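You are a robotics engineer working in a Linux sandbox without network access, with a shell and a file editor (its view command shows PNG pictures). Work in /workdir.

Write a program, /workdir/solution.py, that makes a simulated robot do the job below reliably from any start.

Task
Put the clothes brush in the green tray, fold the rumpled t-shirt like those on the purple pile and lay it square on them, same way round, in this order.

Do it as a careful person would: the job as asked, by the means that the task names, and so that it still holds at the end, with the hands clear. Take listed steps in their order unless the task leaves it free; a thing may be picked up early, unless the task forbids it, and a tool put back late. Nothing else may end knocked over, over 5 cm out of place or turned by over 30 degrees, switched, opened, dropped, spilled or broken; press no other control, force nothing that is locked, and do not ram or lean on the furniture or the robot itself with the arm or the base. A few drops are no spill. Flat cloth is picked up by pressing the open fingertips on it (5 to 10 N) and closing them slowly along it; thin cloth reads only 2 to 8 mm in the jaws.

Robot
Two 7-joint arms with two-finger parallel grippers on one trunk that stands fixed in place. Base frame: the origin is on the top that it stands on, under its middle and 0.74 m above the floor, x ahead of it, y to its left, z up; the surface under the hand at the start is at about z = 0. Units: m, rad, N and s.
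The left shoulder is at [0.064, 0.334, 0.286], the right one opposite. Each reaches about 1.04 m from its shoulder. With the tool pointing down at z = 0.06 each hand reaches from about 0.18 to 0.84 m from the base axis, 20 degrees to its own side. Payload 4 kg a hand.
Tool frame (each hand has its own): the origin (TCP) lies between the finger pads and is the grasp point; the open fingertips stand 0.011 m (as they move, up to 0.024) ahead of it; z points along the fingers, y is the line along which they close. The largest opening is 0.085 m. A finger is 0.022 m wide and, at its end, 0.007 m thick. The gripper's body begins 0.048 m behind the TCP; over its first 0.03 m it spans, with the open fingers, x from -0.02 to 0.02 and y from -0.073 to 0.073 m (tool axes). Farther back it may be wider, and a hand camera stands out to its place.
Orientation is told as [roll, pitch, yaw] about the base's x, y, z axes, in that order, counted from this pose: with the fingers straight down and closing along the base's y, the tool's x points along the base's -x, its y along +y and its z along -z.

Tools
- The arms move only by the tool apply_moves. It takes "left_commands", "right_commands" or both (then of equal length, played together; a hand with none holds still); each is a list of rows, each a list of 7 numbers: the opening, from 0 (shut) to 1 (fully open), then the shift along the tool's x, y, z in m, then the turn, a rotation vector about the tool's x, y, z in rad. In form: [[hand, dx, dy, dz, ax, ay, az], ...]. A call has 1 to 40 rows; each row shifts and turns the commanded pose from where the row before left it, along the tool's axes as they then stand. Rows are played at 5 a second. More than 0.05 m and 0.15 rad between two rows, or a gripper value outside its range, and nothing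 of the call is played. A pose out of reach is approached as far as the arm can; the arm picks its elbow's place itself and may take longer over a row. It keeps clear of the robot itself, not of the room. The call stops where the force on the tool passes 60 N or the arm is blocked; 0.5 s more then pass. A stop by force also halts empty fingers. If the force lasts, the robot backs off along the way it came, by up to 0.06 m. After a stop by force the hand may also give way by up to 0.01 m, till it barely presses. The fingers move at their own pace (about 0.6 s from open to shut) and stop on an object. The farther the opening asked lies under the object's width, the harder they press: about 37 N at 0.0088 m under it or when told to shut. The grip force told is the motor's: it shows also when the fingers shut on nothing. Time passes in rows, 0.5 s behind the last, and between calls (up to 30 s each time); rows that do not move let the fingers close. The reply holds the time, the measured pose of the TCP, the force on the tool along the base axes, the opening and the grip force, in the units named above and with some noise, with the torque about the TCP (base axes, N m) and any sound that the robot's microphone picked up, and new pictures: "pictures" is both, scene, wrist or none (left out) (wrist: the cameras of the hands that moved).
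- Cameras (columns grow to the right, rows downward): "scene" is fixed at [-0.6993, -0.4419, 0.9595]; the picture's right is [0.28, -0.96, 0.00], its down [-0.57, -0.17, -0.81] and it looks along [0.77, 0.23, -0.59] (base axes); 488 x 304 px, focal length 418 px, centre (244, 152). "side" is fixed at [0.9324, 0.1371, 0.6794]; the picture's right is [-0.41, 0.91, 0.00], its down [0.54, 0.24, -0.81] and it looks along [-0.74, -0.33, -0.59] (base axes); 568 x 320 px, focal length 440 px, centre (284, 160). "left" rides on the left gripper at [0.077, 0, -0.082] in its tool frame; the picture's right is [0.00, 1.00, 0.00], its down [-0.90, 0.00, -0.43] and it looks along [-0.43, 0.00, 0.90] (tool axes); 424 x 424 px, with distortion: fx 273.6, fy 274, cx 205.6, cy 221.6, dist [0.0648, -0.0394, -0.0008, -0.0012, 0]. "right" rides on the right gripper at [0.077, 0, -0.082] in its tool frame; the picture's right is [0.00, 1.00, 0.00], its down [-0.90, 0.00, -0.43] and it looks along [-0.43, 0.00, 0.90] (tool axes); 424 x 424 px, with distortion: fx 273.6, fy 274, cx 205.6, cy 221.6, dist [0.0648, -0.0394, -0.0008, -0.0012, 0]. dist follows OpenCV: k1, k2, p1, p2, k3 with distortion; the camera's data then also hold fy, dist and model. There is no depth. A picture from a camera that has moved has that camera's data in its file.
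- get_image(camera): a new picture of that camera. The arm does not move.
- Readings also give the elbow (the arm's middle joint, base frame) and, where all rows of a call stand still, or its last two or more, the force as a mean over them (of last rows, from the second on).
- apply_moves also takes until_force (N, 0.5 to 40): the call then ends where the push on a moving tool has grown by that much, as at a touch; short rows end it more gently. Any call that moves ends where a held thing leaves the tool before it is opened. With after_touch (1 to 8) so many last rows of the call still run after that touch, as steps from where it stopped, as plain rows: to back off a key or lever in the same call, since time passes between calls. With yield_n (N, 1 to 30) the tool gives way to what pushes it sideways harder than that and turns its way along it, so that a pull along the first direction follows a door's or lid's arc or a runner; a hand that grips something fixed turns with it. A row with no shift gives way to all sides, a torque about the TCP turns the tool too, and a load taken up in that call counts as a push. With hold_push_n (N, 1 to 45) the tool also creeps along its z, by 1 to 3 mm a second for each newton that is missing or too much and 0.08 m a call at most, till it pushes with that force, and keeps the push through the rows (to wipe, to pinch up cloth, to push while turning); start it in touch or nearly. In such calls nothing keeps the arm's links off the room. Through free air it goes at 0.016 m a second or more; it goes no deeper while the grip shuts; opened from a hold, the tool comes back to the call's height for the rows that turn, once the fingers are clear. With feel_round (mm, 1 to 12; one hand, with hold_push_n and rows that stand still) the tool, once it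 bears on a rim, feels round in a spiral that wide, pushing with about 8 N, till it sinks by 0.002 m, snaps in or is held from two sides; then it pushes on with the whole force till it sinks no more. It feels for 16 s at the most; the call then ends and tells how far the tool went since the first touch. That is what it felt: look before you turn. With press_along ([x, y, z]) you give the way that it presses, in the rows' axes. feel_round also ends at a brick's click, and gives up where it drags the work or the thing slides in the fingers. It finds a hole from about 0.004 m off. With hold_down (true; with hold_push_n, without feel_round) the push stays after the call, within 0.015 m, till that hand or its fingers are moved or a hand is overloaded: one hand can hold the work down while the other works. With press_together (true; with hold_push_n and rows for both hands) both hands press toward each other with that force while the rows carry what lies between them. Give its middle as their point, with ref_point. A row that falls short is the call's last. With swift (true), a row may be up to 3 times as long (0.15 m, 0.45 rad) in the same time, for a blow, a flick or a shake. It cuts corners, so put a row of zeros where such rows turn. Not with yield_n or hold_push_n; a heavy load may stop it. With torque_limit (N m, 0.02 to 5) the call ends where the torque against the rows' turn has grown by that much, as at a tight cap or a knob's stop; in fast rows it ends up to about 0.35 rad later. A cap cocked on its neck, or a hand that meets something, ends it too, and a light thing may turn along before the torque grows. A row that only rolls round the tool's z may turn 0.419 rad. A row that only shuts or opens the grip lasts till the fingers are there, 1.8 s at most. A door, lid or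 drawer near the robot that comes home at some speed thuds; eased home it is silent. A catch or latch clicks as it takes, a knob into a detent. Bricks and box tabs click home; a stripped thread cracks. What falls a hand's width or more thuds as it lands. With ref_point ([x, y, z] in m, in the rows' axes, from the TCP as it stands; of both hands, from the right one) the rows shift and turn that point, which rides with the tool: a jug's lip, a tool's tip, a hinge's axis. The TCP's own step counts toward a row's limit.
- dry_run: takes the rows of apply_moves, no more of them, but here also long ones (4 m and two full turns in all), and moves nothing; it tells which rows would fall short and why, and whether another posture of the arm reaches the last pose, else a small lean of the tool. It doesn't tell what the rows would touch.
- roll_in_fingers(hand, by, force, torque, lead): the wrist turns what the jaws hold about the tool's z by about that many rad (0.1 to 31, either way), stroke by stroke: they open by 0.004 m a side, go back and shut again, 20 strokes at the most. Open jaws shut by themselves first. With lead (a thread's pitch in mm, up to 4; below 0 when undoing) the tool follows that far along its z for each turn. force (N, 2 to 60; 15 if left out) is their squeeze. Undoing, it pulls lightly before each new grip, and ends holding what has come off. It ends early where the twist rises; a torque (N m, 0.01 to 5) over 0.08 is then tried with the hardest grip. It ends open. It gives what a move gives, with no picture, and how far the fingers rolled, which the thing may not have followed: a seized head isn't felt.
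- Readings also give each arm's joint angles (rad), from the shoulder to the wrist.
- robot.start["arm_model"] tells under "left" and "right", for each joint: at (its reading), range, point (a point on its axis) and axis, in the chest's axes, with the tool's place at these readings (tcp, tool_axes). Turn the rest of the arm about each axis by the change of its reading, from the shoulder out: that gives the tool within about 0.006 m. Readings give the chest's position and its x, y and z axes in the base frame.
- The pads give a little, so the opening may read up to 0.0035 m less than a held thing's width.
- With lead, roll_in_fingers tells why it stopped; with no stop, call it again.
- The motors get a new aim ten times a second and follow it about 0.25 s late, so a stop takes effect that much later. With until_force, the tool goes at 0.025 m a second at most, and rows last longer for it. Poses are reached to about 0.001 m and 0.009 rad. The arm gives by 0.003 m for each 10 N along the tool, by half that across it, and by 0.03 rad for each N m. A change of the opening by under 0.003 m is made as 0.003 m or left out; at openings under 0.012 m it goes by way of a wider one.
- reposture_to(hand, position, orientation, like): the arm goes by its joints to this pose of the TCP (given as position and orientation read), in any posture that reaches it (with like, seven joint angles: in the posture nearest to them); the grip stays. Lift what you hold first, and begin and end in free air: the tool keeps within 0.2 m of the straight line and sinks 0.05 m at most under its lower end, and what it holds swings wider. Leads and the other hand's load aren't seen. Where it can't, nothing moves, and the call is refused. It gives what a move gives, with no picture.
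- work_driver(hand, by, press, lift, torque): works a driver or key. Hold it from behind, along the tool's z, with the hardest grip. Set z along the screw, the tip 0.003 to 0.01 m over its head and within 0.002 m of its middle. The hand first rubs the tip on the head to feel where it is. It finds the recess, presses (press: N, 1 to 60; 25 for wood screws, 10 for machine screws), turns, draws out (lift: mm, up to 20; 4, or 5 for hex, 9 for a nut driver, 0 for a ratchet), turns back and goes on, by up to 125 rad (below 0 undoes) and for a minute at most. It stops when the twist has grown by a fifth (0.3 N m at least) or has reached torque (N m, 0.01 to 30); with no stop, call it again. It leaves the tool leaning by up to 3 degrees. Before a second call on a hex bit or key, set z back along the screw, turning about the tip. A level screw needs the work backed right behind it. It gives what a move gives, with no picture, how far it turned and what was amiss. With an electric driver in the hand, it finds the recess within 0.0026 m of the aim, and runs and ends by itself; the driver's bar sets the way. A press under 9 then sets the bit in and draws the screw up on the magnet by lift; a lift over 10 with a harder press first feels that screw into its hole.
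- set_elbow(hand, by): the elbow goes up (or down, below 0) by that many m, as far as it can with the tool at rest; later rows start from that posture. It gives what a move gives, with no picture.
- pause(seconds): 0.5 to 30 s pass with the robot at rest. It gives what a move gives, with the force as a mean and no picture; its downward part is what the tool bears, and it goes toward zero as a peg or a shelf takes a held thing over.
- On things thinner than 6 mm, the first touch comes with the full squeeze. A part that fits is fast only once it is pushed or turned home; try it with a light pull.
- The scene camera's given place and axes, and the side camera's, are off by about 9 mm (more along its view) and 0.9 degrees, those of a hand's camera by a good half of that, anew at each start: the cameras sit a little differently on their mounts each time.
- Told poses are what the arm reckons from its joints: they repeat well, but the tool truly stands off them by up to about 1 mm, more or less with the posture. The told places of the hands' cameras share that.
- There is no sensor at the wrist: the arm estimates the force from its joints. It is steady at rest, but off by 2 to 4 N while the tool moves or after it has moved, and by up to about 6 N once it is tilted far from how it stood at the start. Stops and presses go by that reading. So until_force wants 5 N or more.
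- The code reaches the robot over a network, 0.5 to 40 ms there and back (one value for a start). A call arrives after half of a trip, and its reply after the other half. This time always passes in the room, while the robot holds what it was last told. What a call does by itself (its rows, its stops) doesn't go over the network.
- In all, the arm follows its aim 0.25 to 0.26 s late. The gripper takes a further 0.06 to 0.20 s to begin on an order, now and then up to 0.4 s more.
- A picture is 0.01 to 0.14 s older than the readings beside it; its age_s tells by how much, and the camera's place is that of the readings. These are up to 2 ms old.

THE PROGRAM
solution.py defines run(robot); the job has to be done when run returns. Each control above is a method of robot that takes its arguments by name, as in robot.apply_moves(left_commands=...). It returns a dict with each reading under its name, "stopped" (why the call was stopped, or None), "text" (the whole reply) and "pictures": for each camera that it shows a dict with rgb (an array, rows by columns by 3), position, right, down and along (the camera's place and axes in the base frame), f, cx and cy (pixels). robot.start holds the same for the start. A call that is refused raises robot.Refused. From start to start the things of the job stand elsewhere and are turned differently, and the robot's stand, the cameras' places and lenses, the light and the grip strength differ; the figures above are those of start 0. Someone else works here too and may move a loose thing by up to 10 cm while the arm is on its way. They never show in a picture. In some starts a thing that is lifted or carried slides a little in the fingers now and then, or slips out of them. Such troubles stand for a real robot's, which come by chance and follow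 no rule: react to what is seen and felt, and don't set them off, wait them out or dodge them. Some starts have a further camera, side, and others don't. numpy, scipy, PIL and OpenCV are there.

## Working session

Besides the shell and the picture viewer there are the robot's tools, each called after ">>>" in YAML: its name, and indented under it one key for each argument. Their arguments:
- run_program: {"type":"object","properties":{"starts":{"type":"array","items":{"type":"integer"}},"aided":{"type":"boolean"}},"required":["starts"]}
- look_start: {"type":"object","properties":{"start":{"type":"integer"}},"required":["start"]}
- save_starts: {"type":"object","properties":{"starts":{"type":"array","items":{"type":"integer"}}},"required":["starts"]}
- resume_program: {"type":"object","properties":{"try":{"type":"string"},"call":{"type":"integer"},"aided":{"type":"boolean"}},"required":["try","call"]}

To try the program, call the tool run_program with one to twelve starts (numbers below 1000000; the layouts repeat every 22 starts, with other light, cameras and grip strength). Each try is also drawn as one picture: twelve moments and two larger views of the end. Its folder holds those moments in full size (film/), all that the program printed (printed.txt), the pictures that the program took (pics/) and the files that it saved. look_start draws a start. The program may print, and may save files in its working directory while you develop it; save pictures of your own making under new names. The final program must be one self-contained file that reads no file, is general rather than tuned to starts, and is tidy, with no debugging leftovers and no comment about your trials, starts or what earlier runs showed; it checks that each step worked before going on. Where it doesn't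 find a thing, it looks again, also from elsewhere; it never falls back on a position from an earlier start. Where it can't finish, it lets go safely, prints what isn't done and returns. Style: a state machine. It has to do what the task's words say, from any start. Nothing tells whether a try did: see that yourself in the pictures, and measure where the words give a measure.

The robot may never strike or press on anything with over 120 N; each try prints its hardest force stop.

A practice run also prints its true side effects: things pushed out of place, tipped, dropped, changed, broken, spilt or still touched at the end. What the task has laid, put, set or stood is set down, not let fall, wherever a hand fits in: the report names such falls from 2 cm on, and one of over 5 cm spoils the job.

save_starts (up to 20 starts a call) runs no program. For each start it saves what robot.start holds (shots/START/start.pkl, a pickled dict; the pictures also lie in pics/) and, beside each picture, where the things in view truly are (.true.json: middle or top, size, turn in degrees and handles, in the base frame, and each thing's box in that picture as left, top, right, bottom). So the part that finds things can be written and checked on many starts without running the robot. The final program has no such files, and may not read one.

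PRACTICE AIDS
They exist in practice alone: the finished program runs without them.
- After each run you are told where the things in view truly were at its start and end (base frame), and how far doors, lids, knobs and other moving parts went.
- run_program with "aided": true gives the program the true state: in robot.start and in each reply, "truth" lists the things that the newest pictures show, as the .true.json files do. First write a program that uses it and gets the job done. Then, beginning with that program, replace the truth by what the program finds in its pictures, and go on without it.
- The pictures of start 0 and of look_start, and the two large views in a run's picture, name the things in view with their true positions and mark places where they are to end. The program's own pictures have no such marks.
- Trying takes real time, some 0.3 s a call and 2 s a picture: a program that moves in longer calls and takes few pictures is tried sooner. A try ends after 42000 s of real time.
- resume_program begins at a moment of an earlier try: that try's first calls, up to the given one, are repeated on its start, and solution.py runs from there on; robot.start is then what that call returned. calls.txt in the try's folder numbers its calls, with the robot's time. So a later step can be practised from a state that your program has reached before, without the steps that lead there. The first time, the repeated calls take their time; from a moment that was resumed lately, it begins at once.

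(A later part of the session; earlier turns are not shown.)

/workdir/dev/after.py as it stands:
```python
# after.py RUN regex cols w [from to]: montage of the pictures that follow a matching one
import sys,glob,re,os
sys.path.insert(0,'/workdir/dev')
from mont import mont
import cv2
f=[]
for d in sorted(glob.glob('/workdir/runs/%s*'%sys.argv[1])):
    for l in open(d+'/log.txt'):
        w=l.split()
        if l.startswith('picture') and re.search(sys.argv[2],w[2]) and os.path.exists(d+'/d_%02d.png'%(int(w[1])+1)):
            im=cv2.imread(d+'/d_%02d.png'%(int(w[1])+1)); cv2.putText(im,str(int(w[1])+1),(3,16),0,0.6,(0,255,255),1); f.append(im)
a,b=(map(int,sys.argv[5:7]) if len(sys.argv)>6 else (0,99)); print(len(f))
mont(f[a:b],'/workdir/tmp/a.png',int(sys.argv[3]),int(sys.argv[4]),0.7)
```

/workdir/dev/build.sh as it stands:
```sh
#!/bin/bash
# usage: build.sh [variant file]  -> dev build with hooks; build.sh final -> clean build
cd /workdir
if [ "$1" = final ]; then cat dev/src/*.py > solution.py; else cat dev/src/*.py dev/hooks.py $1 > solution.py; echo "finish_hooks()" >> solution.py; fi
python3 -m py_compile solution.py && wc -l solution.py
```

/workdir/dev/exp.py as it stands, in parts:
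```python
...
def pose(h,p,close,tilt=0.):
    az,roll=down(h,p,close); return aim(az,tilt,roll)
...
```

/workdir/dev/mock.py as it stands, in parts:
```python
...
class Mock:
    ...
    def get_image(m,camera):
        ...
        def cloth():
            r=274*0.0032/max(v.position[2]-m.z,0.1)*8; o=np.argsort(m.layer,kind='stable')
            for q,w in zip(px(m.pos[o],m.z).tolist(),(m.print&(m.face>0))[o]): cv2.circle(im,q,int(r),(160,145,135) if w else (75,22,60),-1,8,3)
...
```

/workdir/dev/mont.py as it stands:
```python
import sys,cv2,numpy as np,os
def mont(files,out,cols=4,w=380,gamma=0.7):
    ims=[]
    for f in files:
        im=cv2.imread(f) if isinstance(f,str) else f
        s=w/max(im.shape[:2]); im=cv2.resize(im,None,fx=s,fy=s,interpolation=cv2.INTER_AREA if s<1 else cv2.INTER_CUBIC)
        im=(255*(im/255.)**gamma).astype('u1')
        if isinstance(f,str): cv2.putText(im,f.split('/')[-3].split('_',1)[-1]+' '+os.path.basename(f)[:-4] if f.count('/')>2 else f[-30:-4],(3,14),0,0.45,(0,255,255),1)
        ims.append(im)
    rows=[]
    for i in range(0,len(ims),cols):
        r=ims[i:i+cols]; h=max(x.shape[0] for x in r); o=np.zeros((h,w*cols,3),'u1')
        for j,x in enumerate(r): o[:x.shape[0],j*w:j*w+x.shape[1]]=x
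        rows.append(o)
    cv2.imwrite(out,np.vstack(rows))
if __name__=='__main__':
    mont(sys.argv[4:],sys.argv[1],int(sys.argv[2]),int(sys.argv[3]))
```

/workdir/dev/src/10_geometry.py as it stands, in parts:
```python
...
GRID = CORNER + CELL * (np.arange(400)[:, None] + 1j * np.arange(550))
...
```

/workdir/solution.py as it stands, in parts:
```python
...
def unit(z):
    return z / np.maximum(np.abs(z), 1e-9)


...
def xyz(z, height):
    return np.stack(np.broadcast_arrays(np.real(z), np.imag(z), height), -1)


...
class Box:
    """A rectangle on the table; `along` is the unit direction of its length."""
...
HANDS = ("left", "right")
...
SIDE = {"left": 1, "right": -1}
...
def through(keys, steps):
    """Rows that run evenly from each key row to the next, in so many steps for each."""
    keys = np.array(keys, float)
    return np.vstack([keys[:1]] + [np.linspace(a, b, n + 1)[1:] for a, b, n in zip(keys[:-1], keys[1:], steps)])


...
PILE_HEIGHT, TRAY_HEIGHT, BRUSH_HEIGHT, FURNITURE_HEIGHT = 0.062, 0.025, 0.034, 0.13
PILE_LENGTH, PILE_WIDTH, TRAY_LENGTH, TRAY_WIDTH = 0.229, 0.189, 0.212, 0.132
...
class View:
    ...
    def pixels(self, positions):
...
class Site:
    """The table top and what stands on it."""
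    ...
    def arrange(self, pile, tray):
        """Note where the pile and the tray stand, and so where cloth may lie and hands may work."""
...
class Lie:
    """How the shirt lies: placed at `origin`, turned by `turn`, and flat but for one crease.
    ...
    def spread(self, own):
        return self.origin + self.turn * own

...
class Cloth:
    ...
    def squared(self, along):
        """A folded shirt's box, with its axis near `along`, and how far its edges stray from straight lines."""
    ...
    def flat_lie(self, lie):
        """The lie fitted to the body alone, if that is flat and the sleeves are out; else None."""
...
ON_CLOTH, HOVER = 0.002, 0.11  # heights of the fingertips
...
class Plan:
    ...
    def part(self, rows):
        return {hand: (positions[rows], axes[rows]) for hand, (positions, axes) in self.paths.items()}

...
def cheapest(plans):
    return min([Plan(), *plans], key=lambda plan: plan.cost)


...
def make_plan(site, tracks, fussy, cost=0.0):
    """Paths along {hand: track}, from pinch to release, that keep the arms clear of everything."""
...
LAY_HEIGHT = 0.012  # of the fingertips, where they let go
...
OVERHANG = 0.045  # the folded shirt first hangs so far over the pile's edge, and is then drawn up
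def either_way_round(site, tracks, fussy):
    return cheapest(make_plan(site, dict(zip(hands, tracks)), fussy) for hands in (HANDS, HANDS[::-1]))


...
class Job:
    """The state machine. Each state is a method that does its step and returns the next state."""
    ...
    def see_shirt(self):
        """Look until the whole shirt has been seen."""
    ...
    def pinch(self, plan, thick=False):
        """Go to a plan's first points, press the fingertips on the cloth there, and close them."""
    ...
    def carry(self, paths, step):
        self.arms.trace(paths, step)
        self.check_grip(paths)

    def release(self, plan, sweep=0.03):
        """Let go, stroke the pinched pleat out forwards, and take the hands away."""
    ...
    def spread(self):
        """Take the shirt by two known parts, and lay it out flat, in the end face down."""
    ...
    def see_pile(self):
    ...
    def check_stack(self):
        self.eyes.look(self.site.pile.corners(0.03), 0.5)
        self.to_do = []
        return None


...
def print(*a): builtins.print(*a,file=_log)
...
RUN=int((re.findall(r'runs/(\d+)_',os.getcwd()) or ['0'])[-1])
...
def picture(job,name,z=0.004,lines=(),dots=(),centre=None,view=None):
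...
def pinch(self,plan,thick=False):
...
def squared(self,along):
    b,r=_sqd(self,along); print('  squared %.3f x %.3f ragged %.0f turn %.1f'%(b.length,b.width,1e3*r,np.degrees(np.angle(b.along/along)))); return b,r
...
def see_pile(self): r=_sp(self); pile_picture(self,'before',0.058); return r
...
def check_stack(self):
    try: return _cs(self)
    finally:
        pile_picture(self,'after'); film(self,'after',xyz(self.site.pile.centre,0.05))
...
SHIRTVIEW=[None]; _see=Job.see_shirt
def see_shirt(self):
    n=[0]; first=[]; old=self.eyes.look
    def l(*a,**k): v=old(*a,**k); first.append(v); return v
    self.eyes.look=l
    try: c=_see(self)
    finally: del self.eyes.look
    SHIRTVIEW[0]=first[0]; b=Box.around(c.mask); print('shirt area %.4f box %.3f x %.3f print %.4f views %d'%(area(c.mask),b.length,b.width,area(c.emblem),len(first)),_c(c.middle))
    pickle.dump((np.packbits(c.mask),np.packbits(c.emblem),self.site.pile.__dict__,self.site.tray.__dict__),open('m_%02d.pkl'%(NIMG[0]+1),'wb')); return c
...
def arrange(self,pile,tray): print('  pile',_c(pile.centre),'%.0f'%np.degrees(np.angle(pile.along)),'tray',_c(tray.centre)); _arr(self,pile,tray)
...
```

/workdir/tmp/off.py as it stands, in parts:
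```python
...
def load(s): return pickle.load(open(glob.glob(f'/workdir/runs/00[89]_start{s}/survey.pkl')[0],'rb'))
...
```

View /workdir/tmp/a.png

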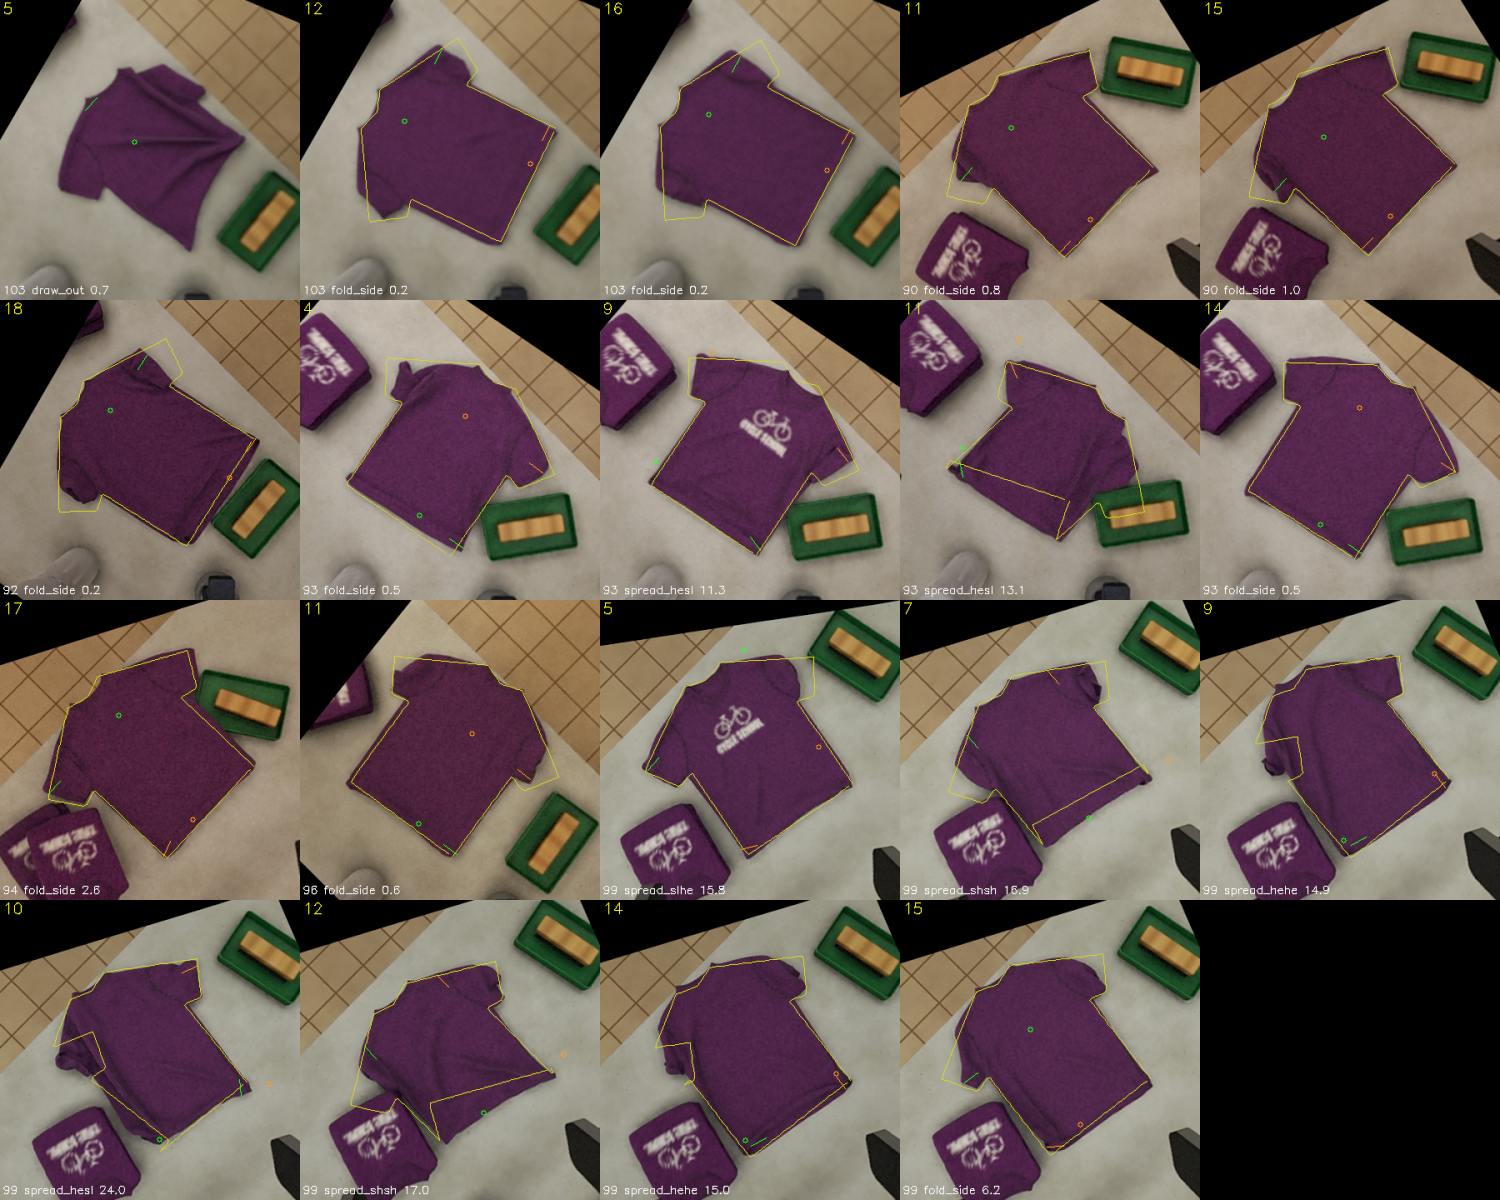

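```bash
cd /workdir
cat > dev/x3.py <<'EOF'
# crease-lift experiments
P=dict(H=0.13,d=0.15,drag=0.0,stretch=0.005,cx=(0.087,0.091),cy=(0.022,0.365),sweep=0.03,step=0.03,sides=(1,-1),stack=1,sx=0.02,chest=0.224)
FR=[None]; NR=[0]
def rpic(job,name,marks=(),z=0.004,frame=None,view=None):
    v=view or SHIRTVIEW[0]; centre,up=frame or FR[0]; N=400; size=0.56 if frame is None else 0.34
    t=np.linspace(-size/2,size/2,N); fine=centre+up*(-t[:,None]-1j*t[None,:])
    im=cv2.remap(v.picture['rgb'],*v.pixels(xyz(fine,z)),cv2.INTER_CUBIC)[:,:,::-1].copy(); im=(255*(im/255.)**0.6).astype('u1')
    def px(p): q=(p-centre)/up; return int(round((-q.imag/size+.5)*(N-1))),int(round((-q.real/size+.5)*(N-1)))
    for a in np.arange(-6,7)*0.05:
        for b in np.arange(-6,7)*0.05: cv2.circle(im,px(centre+up*complex(a,b)),1,(0,255,255) if b else (255,255,0),-1)
    for m in marks: cv2.circle(im,px(m),3,(0,255,0),1)
    cv2.putText(im,'%d %s'%(RUN,name),(3,392),0,0.5,(255,255,255),1); NR[0]+=1; cv2.imwrite('r_%02d.png'%NR[0],im)
def xfilm(self,name):
    for cam in('scene','side'):
        p=self.arms.robot.get_image(camera=cam)['pictures'][cam]
        o=np.array([p['right'],p['down'],p['along']])@((self.arms.pose['left'][0]+self.arms.pose['right'][0])/2-[0,0,0.06]-p['position']); u,v=o[:2]/o[2]*p['f']+[p['cx'],p['cy']]; k=0.55*p['f']/o[2]/400
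        im=cv2.warpAffine(p['rgb'][:,:,::-1],np.array([[k,0,u-200*k],[0,k,v-200*k]]),(400,400),flags=cv2.INTER_CUBIC|cv2.WARP_INVERSE_MAP); im=(255*(im/255.)**0.6).astype('u1')
        cv2.putText(im,'%d %s'%(RUN,name),(3,392),0,0.5,(255,255,255),1); NR[0]+=1; cv2.imwrite('f_%s_%02d.png'%(cam,NR[0]),im)
def xplan_side(site,lie,side):
    pts=lie.spread(side*np.array(P['cx'])+1j*np.array(P['cy'])); line=unit(pts[1]-pts[0]); out=-1j*side*line
    inward,z,taut=through([(0,ON_CLOTH,0),(P['d'],P['H'],1),(0.02-P['drag'],LAY_HEIGHT,1)],[4,4]).T
    tracks=[np.column_stack([xyz(p-out*inward+e*line*taut*P['stretch']/2,z),np.angle(out)+0*z]) for p,e in zip(pts,(-1,1))]
    return either_way_round(site,tracks,6.0),pts
def xplan_stack(site,strip):
    pile=site.pile; up=strip.along; start=strip.centre+up*(strip.length/2-P['chest']); hang=P['chest']-0.02
    end=pile.centre+pile.along*(PILE_LENGTH/2-hang); top,brink,low=PILE_HEIGHT+hang+0.03,PILE_HEIGHT+hang-OVERHANG,PILE_HEIGHT+0.022
    keys=[(start,0.001,0),(start+0.7*hang*up,0.8*hang,0),(start+0.8*hang*up,top,0),(end+(hang+0.035)*pile.along,top,1),(end+(hang+0.035)*pile.along,brink+0.005,1),(end+(hang-0.02)*pile.along,brink,1),(end+OVERHANG*pile.along,low+0.006,1),(end,low,1)]
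    x,y,z,share=through([(p.real,p.imag,*r) for p,*r in keys],[3,1,6,1,1,3,2]).T; plans=[]; half=strip.width/2-P['sx']
    for s in(1,-1):
        angle=np.angle(s*up)+share*(np.angle(s*pile.along)-np.angle(s*up))
        plans.append(make_plan(site,{h:np.column_stack([xyz(x+1j*y+SIDE[h]*1j*half*np.exp(1j*angle),z),angle]) for h in HANDS},4.0))
    return cheapest(plans),start+np.array([1j,-1j])*half*up
def quick(robot):
    job=Job(robot); job.to_do=job.to_do[1:]; job.site.__dict__.update(SITE); job.site.arrange(Box(0.684+0.386j,np.exp(1j*np.radians(128)),0.229,0.189),Box(0.212-0.170j,np.exp(1j*np.radians(141)),0.212,0.132))
    job.eyes.white=WHITE; job.eyes.squint=SQ; job.expected=0.41+0.18j+0.15*np.exp(1j*np.arange(7))
    job.lie=Lie(0.3242-0.0047j,0.9232-0.3844j); FR[0]=(job.lie.spread(0.2j),1j*job.lie.turn); return job
def experiment(robot):
    job=quick(robot); job.see_shirt()
    try:
        if len(P['sides'])==2: job.lie=job.cloth.flat_lie(job.lie) or job.lie
        for side in P['sides']:
            plan,pts=xplan_side(job.site,job.lie,side); rpic(job,'side',pts); job.pinch(plan)
            job.carry(plan.part(slice(2,6)),P['step']); xfilm(job,'top'); job.carry(plan.part(slice(6,-1)),P['step']); xfilm(job,'low'); job.release(plan,P['sweep']); job.see_shirt()
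        strip,_=job.cloth.squared(1j*job.lie.turn); job.see_pile(); plan,pts=xplan_stack(job.site,strip); rpic(job,'strip',pts)
        if P['stack']:
            job.pinch(plan)
            for a,b in((2,6),(6,12),(12,14),(14,19)): job.carry(plan.part(slice(a,b)),P['step']); xfilm(job,str(b))
            job.release(plan,0); job.check_stack()
    except Setback as e: print('setback',e); xfilm(job,'fail')
SITE,WHITE,SQ=pickle.load(open('/workdir/tmp/state81.pkl','rb'))
run=experiment
EOF
cp solution.py dev/sol_021.py; dev/build.sh dev/x3.py && mkdir -p tmp/w && cd tmp/w && cat > t.py <<'EOF'
import sys; sys.path.insert(0,'/workdir')
import solution as S, numpy as np
site=S.Site(); site.__dict__.update(S.SITE); site.arrange(S.Box(0.684+0.386j,np.exp(1j*np.radians(128)),0.229,0.189),S.Box(0.212-0.170j,np.exp(1j*np.radians(141)),0.212,0.132))
lie=S.Lie(0.3242-0.0047j,0.9232-0.3844j)
for s in (1,-1): print(S.xplan_side(site,lie,s)[0].cost)
p=S.xplan_stack(site,S.Box(lie.spread(0.21j),1j*lie.turn,0.42,0.18))[0]; print(p.cost,len(p.paths['left'][0]))
EOF
python3 t.py
```

```text
2021 solution.py
0.2176580205342178
0.3982547827398691
2.318565466570705 20
```

>>> resume_program:
  try: "010_start81"
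  call: 95

```text
start 81: the program ran to its end; ended at 317 s after 79 calls; force stops 0; side effects: none; picture: runs/022_start81/film.png
truly, at the start (base frame, m): clothes brush middle [0.678, 0.387, 0.079], turned 50.0 degrees; green tray top [0.209, -0.172, 0.004], turned 51.0 degrees; small t-shirt middle [0.348, 0.197, 0.026], its own corners (two of the hem, then the upper outer ends) [[0.342, 0.215, 0.001], [0.316, 0.154, 0.001], [0.299, 0.115, 0.005], [0.368, 0.294, 0.001]], the middle of its top edge [0.255, 0.129, 0.001], 24% lying open; folded school t-shirt middle [0.687, 0.389, 0.052], turned 38.0 degrees; folded school t-shirt middle [0.694, 0.399, 0.031], turned 39.0 degrees; green tray middle [0.209, -0.172, 0.013], turned 51.0 degrees; folded school t-shirt middle [0.688, 0.401, 0.01], turned 36.0 degrees
truly, at the end (base frame, m): clothes brush middle [0.212, -0.171, 0.021], turned 51.0 degrees; green tray top [0.209, -0.172, 0.004], turned 51.0 degrees; small t-shirt middle [0.683, 0.39, 0.074], its own corners (two of the hem, then the upper outer ends) [[0.729, 0.506, 0.03], [0.564, 0.394, 0.063], [0.607, 0.426, 0.068], [0.68, 0.494, 0.072]], the middle of its top edge [0.608, 0.468, 0.066], 33% lying open; folded school t-shirt middle [0.687, 0.389, 0.052], turned 38.0 degrees; folded school t-shirt middle [0.694, 0.399, 0.031], turned 39.0 degrees; folded school t-shirt middle [0.688, 0.401, 0.01], turned 36.0 degrees
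```

```bash
cd /workdir && ls runs/022_start81; grep -v repost runs/022_start81/log.txt | cut -c1-200 | grep -E "plan|shirt|squared|setback|pile|fit"; cd runs/022_start81; python3 /workdir/dev/mont.py /workdir/tmp/a.png 4 380 r_*.png p_*after.png f_side_*.png
```

```text
calls.txt
d_01.png
d_02.png
d_03.png
f_scene_02.png
f_scene_04.png
f_scene_07.png
f_scene_09.png
f_scene_12.png
f_scene_14.png
f_scene_16.png
f_scene_18.png
f_side_03.png
f_side_05.png
f_side_08.png
f_side_10.png
f_side_13.png
f_side_15.png
f_side_17.png
f_side_19.png
film
film.png
log.txt
m_01.pkl
m_02.pkl
m_03.pkl
p_02_before.pkl
p_02_before.png
p_03_after.pkl
p_03_after.png
pics
printed.txt
r_01.png
r_06.png
r_11.png
solution.py
  pile (0.684,0.386) 128 tray (0.212,-0.170)
shirt area 0.1391 box 0.491 x 0.429 print 0.0000 views 1 (0.407,0.189)
  plan right (0.407,-0.021) -> (0.388,-0.015) lean 0.06 max 0.06 end 0.00 cost 0.22
  plan left (0.545,0.293) -> (0.528,0.304) lean 0.00 max 0.00 end 0.00 cost 0.22
shirt area 0.1018 box 0.431 x 0.320 print 0.0000 views 1 (0.368,0.205)
  plan right (0.247,0.047) -> (0.265,0.037) lean 0.06 max 0.06 end 0.00 cost 0.40
  plan left (0.377,0.365) -> (0.400,0.360) lean 0.18 max 0.28 end 0.28 cost 0.40
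shirt area 0.0753 box 0.436 x 0.198 print 0.0000 views 1 (0.396,0.188)
  squared 0.431 x 0.195 ragged 13 turn 1.4
  pile (0.685,0.385) 125 tray (0.212,-0.170)
  plan left (0.463,0.148) -> (0.798,0.357) lean 0.24 max 0.53 end 0.18 cost 1.74
  plan right (0.319,0.205) -> (0.670,0.263) lean 0.06 max 0.97 end 0.57 cost 1.74
```

View /workdir/tmp/a.png

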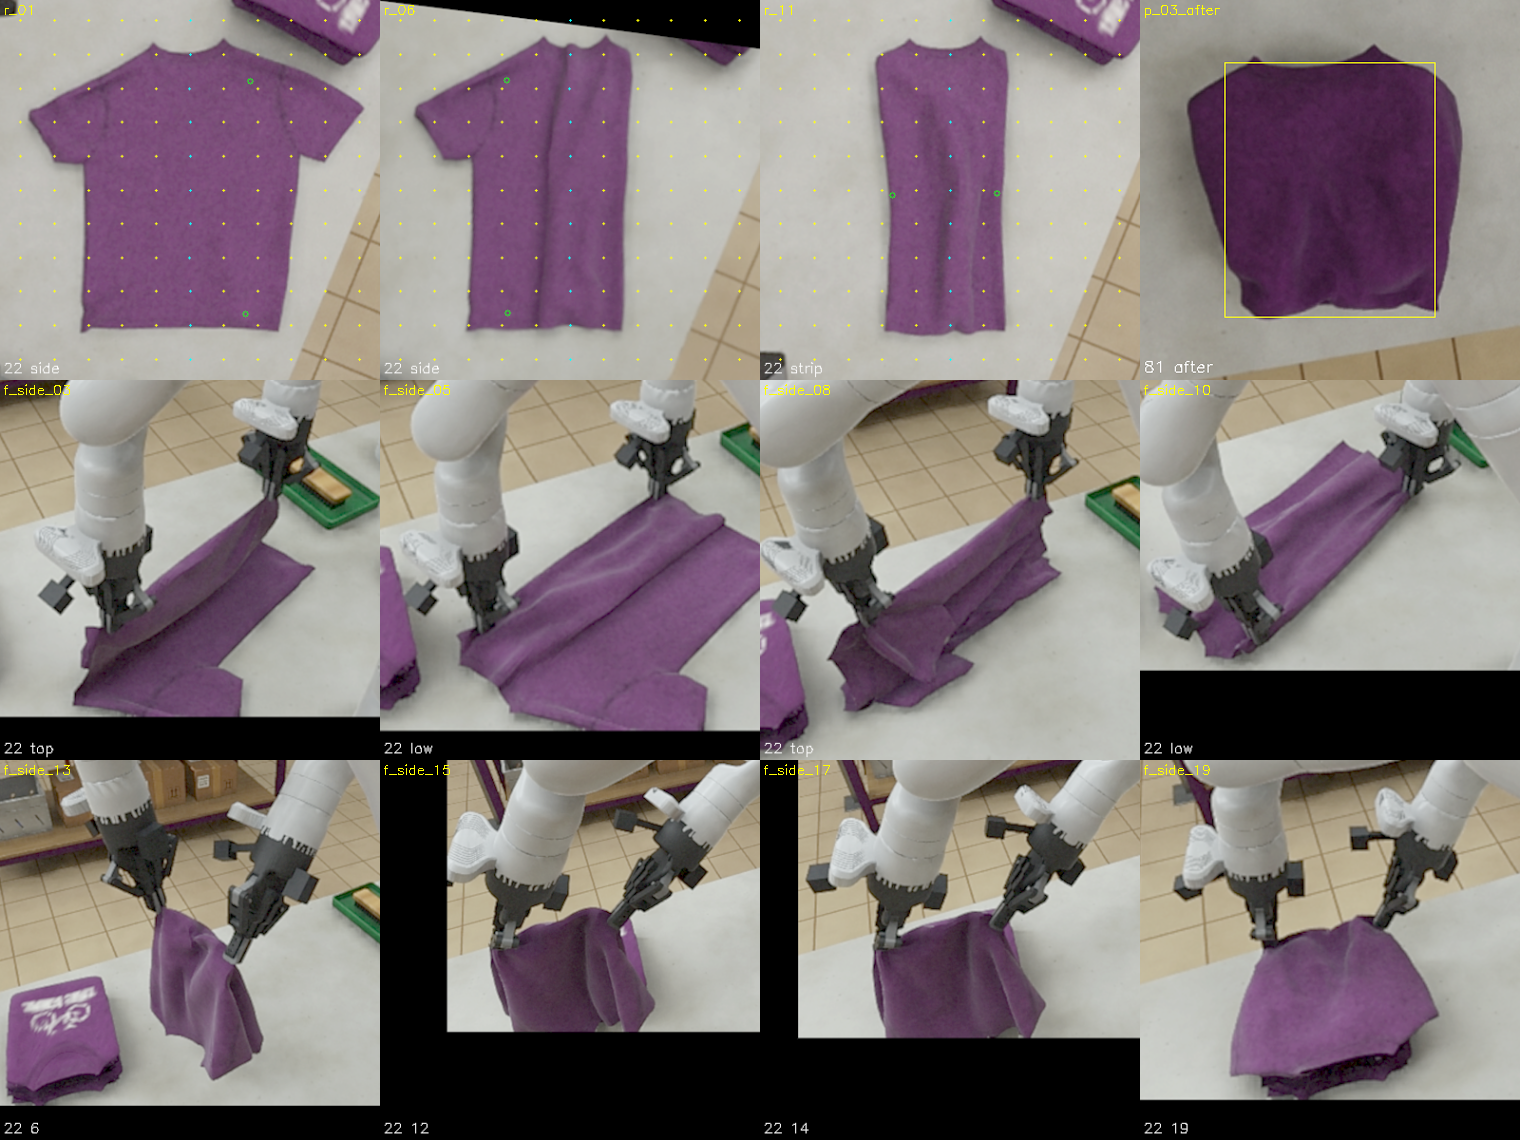

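```bash
cd /workdir && grep -v repost runs/022_start81/log.txt | cut -c1-170 | sed 's/ dq\[[^]]*\]//g' | grep -E " n5 | n6 | n7 |picture" ; echo; for s in 98 89; do echo $s; awk '/== fold_across/{f=1} f' runs/021_start$s/log.txt | grep -v repost | sed 's/ dq\[[^]]*\]//g' | cut -c1-150 | grep -E " n5 |picture|plan| n[0-9][0-9] "; done; cd runs/022_start81; python3 /workdir/dev/mont.py /workdir/tmp/a.png 4 380 f_scene_1*.png /workdir/runs/020_start81/f_side*.png /workdir/runs/021_start89/d_0[67].png /workdir/runs/021_start98/d_1[34].png; ls /workdir/runs/020_start81
```

```text
picture 1  0.2
   t207.1 +3.0 r69 n5 l [0.546 0.294 0.027] F[0 0 6] w3.1 r [0.407 -0.019 0.028] F[-2 1 4] w2.0  
   t209.9 +2.8 r25 n7 l [0.409 0.356 0.151] F[1 -0 1] w3.1 r [0.270 0.037 0.150] F[0 1 1] w2.0  
   t212.4 +2.5 r20 n6 l [0.528 0.304 0.033] F[2 1 2] w3.1 r [0.388 -0.015 0.033] F[-0 1 -1] w2.0  
picture 2  0.4
   t239.8 +2.5 r26 n5 l [0.379 0.367 0.027] F[2 2 7] w3.1 r [0.248 0.049 0.027] F[0 1 5] w3.5  
   t241.8 +2.0 r15 n7 l [0.517 0.312 0.151] F[0 -0 2] w3.1 r [0.385 -0.012 0.151] F[-1 -0 0] w3.5  
   t243.8 +2.0 r21 n7 l [0.400 0.360 0.033] F[3 2 5] w3.1 r [0.265 0.037 0.033] F[2 -1 4] w3.5  
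picture 3  1.7
   t291.7 +12.3 r142 n5 l [0.465 0.147 0.027] F[1 -0 6] w2.7 r [0.321 0.207 0.029] F[-1 1 6] w8.6  
   t301.2 +2.4 r18 n5 l [0.689 0.505 0.241] F[4 2 0] w2.7 r [0.563 0.411 0.238] F[-2 1 -0] w3.1  

98
  plan right (0.558,-0.053) -> (0.347,-0.310) lean 0.48 max 0.73 end 0.73 cost 3.32
  plan left (0.478,0.031) -> (0.247,-0.237) lean 0.12 max 0.20 end 0.20 cost 3.32
picture 13 fold_across 3.3
   t635.9 +3.6 r46 n5 l [0.477 0.030 0.029] F[-1 -1 6] w4.8 r [0.561 -0.057 0.030] F[-2 1 4] w3.9  
   t640.0 +4.1 r54 n17 l [0.247 -0.236 0.039] F[1 0 0] w3.9 r [0.347 -0.311 0.037] F[-2 2 4] w3.9  
  plan left (0.334,-0.134) -> (0.087,-0.484) lean 0.30 max 0.68 end 0.68 cost 2.80
  plan right (0.436,-0.232) -> (0.111,-0.629) lean 0.18 max 0.20 end 0.20 cost 2.80
picture 14 stack 2.8
   t669.7 +3.2 r67 n5 l [0.332 -0.134 0.032] F[-1 1 9] w8.4 r [0.438 -0.233 0.030] F[-2 1 14] w7.6  
   t677.5 +7.8 r130 n35 l [0.088 -0.484 0.103] F[3 2 1] w6.7 r [0.111 -0.628 0.105] F[0 3 1] w6.7  
89
  plan left (0.417,-0.448) -> (0.371,-0.104) lean 0.66 max 0.66 end 0.20 cost 6.49
  plan right (0.541,-0.422) -> (0.500,-0.099) lean 0.06 max 0.20 end 0.20 cost 6.49
picture 6 fold_across 6.5
   t376.4 +12.1 r357 n5 l [0.413 -0.445 0.029] F[3 2 3] w3.9 r [0.542 -0.422 0.030] F[0 2 9] w4.4  
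   t380.9 +4.5 r134 n20 l [0.372 -0.104 0.041] F[1 0 2] w3.6 r [0.501 -0.099 0.039] F[-1 -2 1] w2.9  
  plan left (0.509,-0.239) -> (0.139,0.008) lean 0.42 max 0.69 end 0.66 cost 7.63
  plan right (0.370,-0.244) -> (0.216,-0.112) lean 0.06 max 0.43 end 0.43 cost 7.63
picture 7 stack 7.6
   t434.0 +11.4 r348 n5 l [0.512 -0.237 0.033] F[-4 2 8] w7.3 r [0.373 -0.242 0.031] F[0 3 13] w6.8  
   t442.9 +8.9 r194 n40 l [0.264 0.084 0.210] F[-1 -0 1] w6.0 r [0.336 -0.031 0.204] F[0 1 1] w5.2  
calls.txt
f_scene_02.png
f_scene_04.png
f_scene_06.png
f_scene_08.png
f_scene_10.png
f_scene_12.png
f_side_03.png
f_side_05.png
f_side_07.png
f_side_09.png
f_side_11.png
f_side_13.png
film
film.png
log.txt
m_01.pkl
pics
printed.txt
r_01.png
r_14.png
solution.py
```

View /workdir/tmp/a.png

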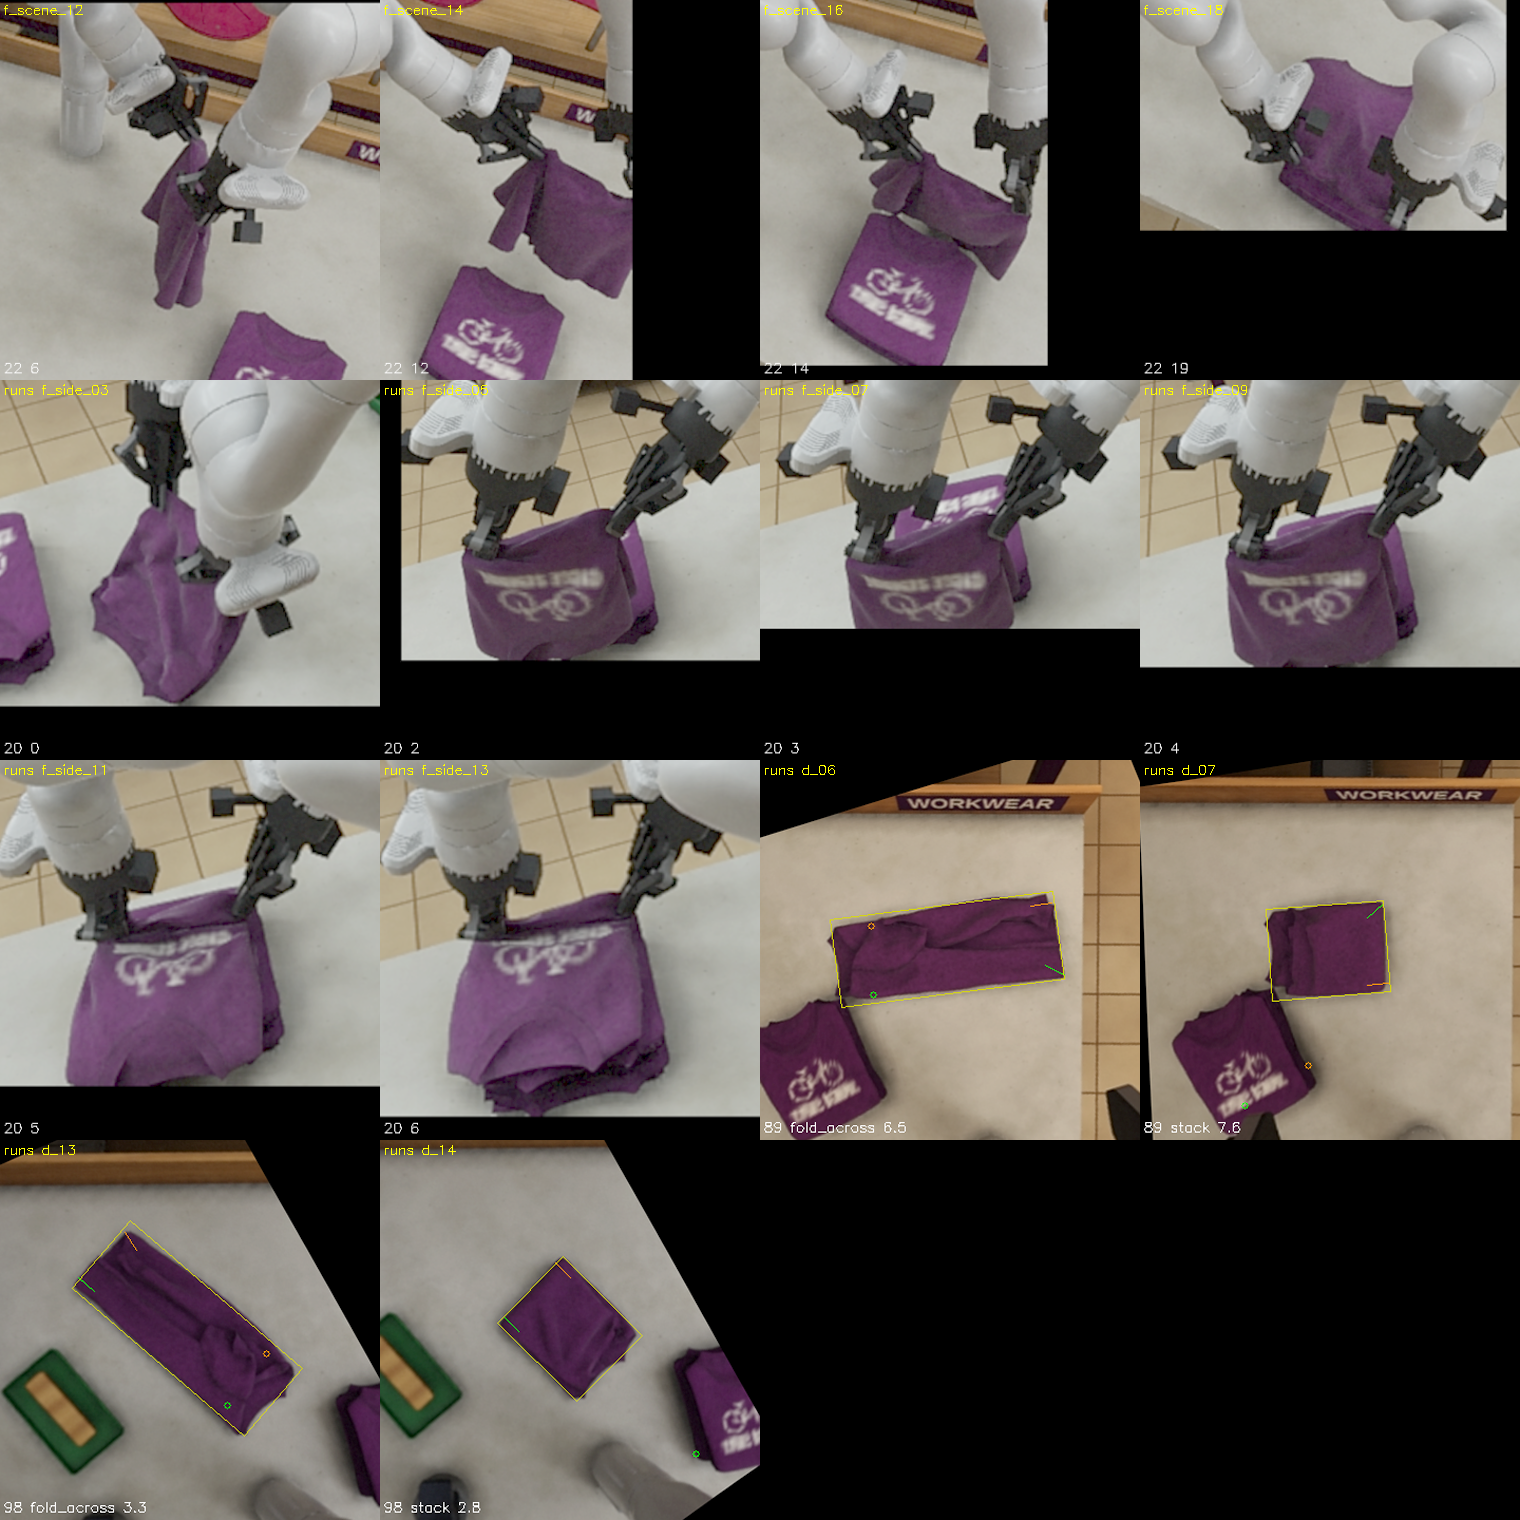

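```bash
cd /workdir
cat > tmp/t_loss.py <<'EOF'
import sys,glob,re,pickle,os; sys.path.insert(0,'/workdir/tmp'); 
import numpy as np
src=''.join(open(f).read() for f in sorted(glob.glob('/workdir/dev/src/*.py'))); S={'__name__':'S'}
import types; M=types.ModuleType('S'); sys.modules['S']=M; exec(src,M.__dict__); S=M
def mask(f): return np.unpackbits(pickle.load(open(f,'rb'))[0])[:S.GRID.size].reshape(S.GRID.shape).astype(bool)
for d in sorted(glob.glob('/workdir/runs/%s_start*'%sys.argv[1])):
    L=open(d+'/log.txt').read().split('\n'); pl=[]
    for i,l in enumerate(L):
        if l.startswith('  plan'): v=[float(x) for x in re.findall(r'-?\d\.\d+',l)]; pl.append((complex(*v[:2]),complex(*v[2:4]),l.split()[1],v[4],v[6]))
        if l.startswith('picture'):
            w=l.split(); n=int(w[1]); p,pl=pl,[]
            if w[2]!='fold_side' or not os.path.exists(d+'/m_%02d.pkl'%(n+1)): continue
            a,b=mask(d+'/m_%02d.pkl'%n),mask(d+'/m_%02d.pkl'%(n+1)); A,B=S.GRID[a],S.GRID[b]; o=[]
            ws=[x for x in L[i:i+14] if ' n5 ' in x][:1]; ww=dict(zip(('left','right'),re.findall(r'w(\d+\.\d)',ws[0]))) if ws else {}
            for g,e,h,l0,l1 in sorted(p,key=lambda q:abs(q[0]-q[1])):
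                out=S.unit(g-e); f=lambda P:(lambda q:(q.real[np.abs(q.imag)<0.012].max()+.002,q.real[np.abs(q.imag)<0.012].min()))((P-g)/out)
                (ea,fa),(eb,fb)=f(A),f(B); slide=fb-fa
                o.append('way %3.0f inset %2.0f slide %3.0f loss %3.0f w%s lean %.1f %.1f'%(1e3*abs(g-e),1e3*ea,1e3*slide,1e3*(-2*eb-abs(g-e)+slide),ww.get(h),l0,l1))
            print(d.split('start')[1].rjust(3),'%2d'%n,' | '.join(o))
EOF
python3 tmp/t_loss.py 021
```

```text
103 12 way  83 inset 20 slide  13 loss  37 w2.7 lean 0.0 0.0 | way 176 inset 25 slide   7 loss  45 w6.5 lean 0.0 0.0
103 16 way  95 inset 19 slide  19 loss  34 w3.2 lean 0.1 0.0 | way 138 inset 24 slide  11 loss  27 w7.3 lean 0.0 0.0
103 19 way  84 inset 19 slide   5 loss  21 w3.2 lean 0.0 0.0 | way 220 inset 23 slide   1 loss  17 w3.5 lean 0.2 0.2
108 10 way  77 inset 19 slide   0 loss  18 w3.2 lean 0.0 0.0 | way 237 inset 23 slide   4 loss  27 w3.2 lean 0.0 0.1
108 11 way  88 inset 18 slide  14 loss  29 w5.2 lean 0.1 0.2 | way 264 inset 25 slide  -2 loss  23 w4.9 lean 0.1 0.1
 88 12 way  91 inset 21 slide  10 loss  33 w3.9 lean 0.0 0.0 | way 237 inset 23 slide   6 loss  18 w3.9 lean 0.1 0.1
 88 13 way  92 inset 19 slide   6 loss  30 w3.1 lean 0.0 0.0 | way 258 inset 24 slide   1 loss  34 w3.1 lean 0.1 0.1
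 89  4 way  30 inset 19 slide  12 loss   8 w7.3 lean 0.0 0.0 | way 147 inset 23 slide  12 loss  32 w6.8 lean 0.1 0.0
 89  5 way  94 inset 19 slide   4 loss  -3 w3.1 lean 0.1 0.2 | way 247 inset 23 slide   5 loss  20 w6.0 lean 0.1 0.0
 90  6 way  71 inset 19 slide   6 loss  50 w4.0 lean 0.2 0.2 | way 255 inset 23 slide  14 loss  46 w3.2 lean 0.2 0.2
 90 11 way  92 inset 19 slide   6 loss  16 w4.0 lean 0.2 0.2 | way 153 inset 23 slide   3 loss  57 w7.2 lean 0.0 0.2
 90 15 way  86 inset 19 slide   6 loss  51 w3.6 lean 0.2 0.2 | way 154 inset 23 slide   9 loss  41 w6.7 lean 0.2 0.0
 90 16 way  91 inset 18 slide -20 loss  62 w4.0 lean 0.7 0.5 | way 231 inset 23 slide -12 loss  59 w3.2 lean 0.1 0.4
 92 10 way  82 inset 19 slide  12 loss  44 w4.8 lean 0.2 0.2 | way 167 inset 23 slide  16 loss  43 w4.8 lean 0.0 0.0
 92 18 way  97 inset 19 slide   9 loss  20 w8.1 lean 0.1 0.0 | way 139 inset 24 slide   3 loss  17 w8.1 lean 0.0 0.0
 93  4 way 111 inset 19 slide   1 loss  50 w7.6 lean 0.2 0.2 | way 209 inset 23 slide   5 loss  16 w4.0 lean 0.1 0.0
 93 14 way 103 inset 19 slide  20 loss  38 w4.4 lean 0.2 0.3 | way 257 inset 24 slide  13 loss  33 w4.0 lean 0.1 0.0
 93 15 way  91 inset 19 slide -13 loss  50 w3.6 lean 0.4 0.4 | way 249 inset 23 slide  -7 loss  51 w3.6 lean 0.2 0.2
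 94 17 way  93 inset 20 slide   8 loss  48 w3.9 lean 0.2 0.2 | way 231 inset 23 slide  20 loss  38 w3.3 lean 0.2 0.1
 96 11 way  97 inset 18 slide  14 loss  37 w3.9 lean 0.2 0.3 | way 159 inset 23 slide   7 loss  25 w3.9 lean 0.1 0.2
 96 12 way  90 inset 19 slide  -9 loss  32 w3.6 lean 0.2 0.4 | way 205 inset 23 slide   0 loss  33 w3.1 lean 0.1 0.2
 98  5 way  96 inset 19 slide  17 loss  28 w3.1 lean 0.0 0.0 | way 220 inset 24 slide  -6 loss  31 w3.1 lean 0.2 0.2
 98  6 way 103 inset 19 slide   6 loss  40 w3.6 lean 0.3 0.2 | way 256 inset 23 slide -11 loss  17 w7.3 lean 0.0 0.2
 98 11 way  76 inset 19 slide  11 loss  22 w3.9 lean 0.1 0.0 | way 205 inset 23 slide   0 loss -14 w3.6 lean 0.0 0.2
 98 12 way  84 inset 19 slide   9 loss  11 w3.6 lean 0.0 0.0 | way 226 inset 23 slide  -8 loss  26 w3.6 lean 0.2 0.1
 99 15 way  79 inset 18 slide   6 loss  72 w3.5 lean 0.5 0.4 | way 183 inset 23 slide   0 loss  38 w8.8 lean 0.0 0.1
```

```bash
cd /workdir && python3 dev/after.py 021 fold_side 6 260 0 24
```

```text
26
```

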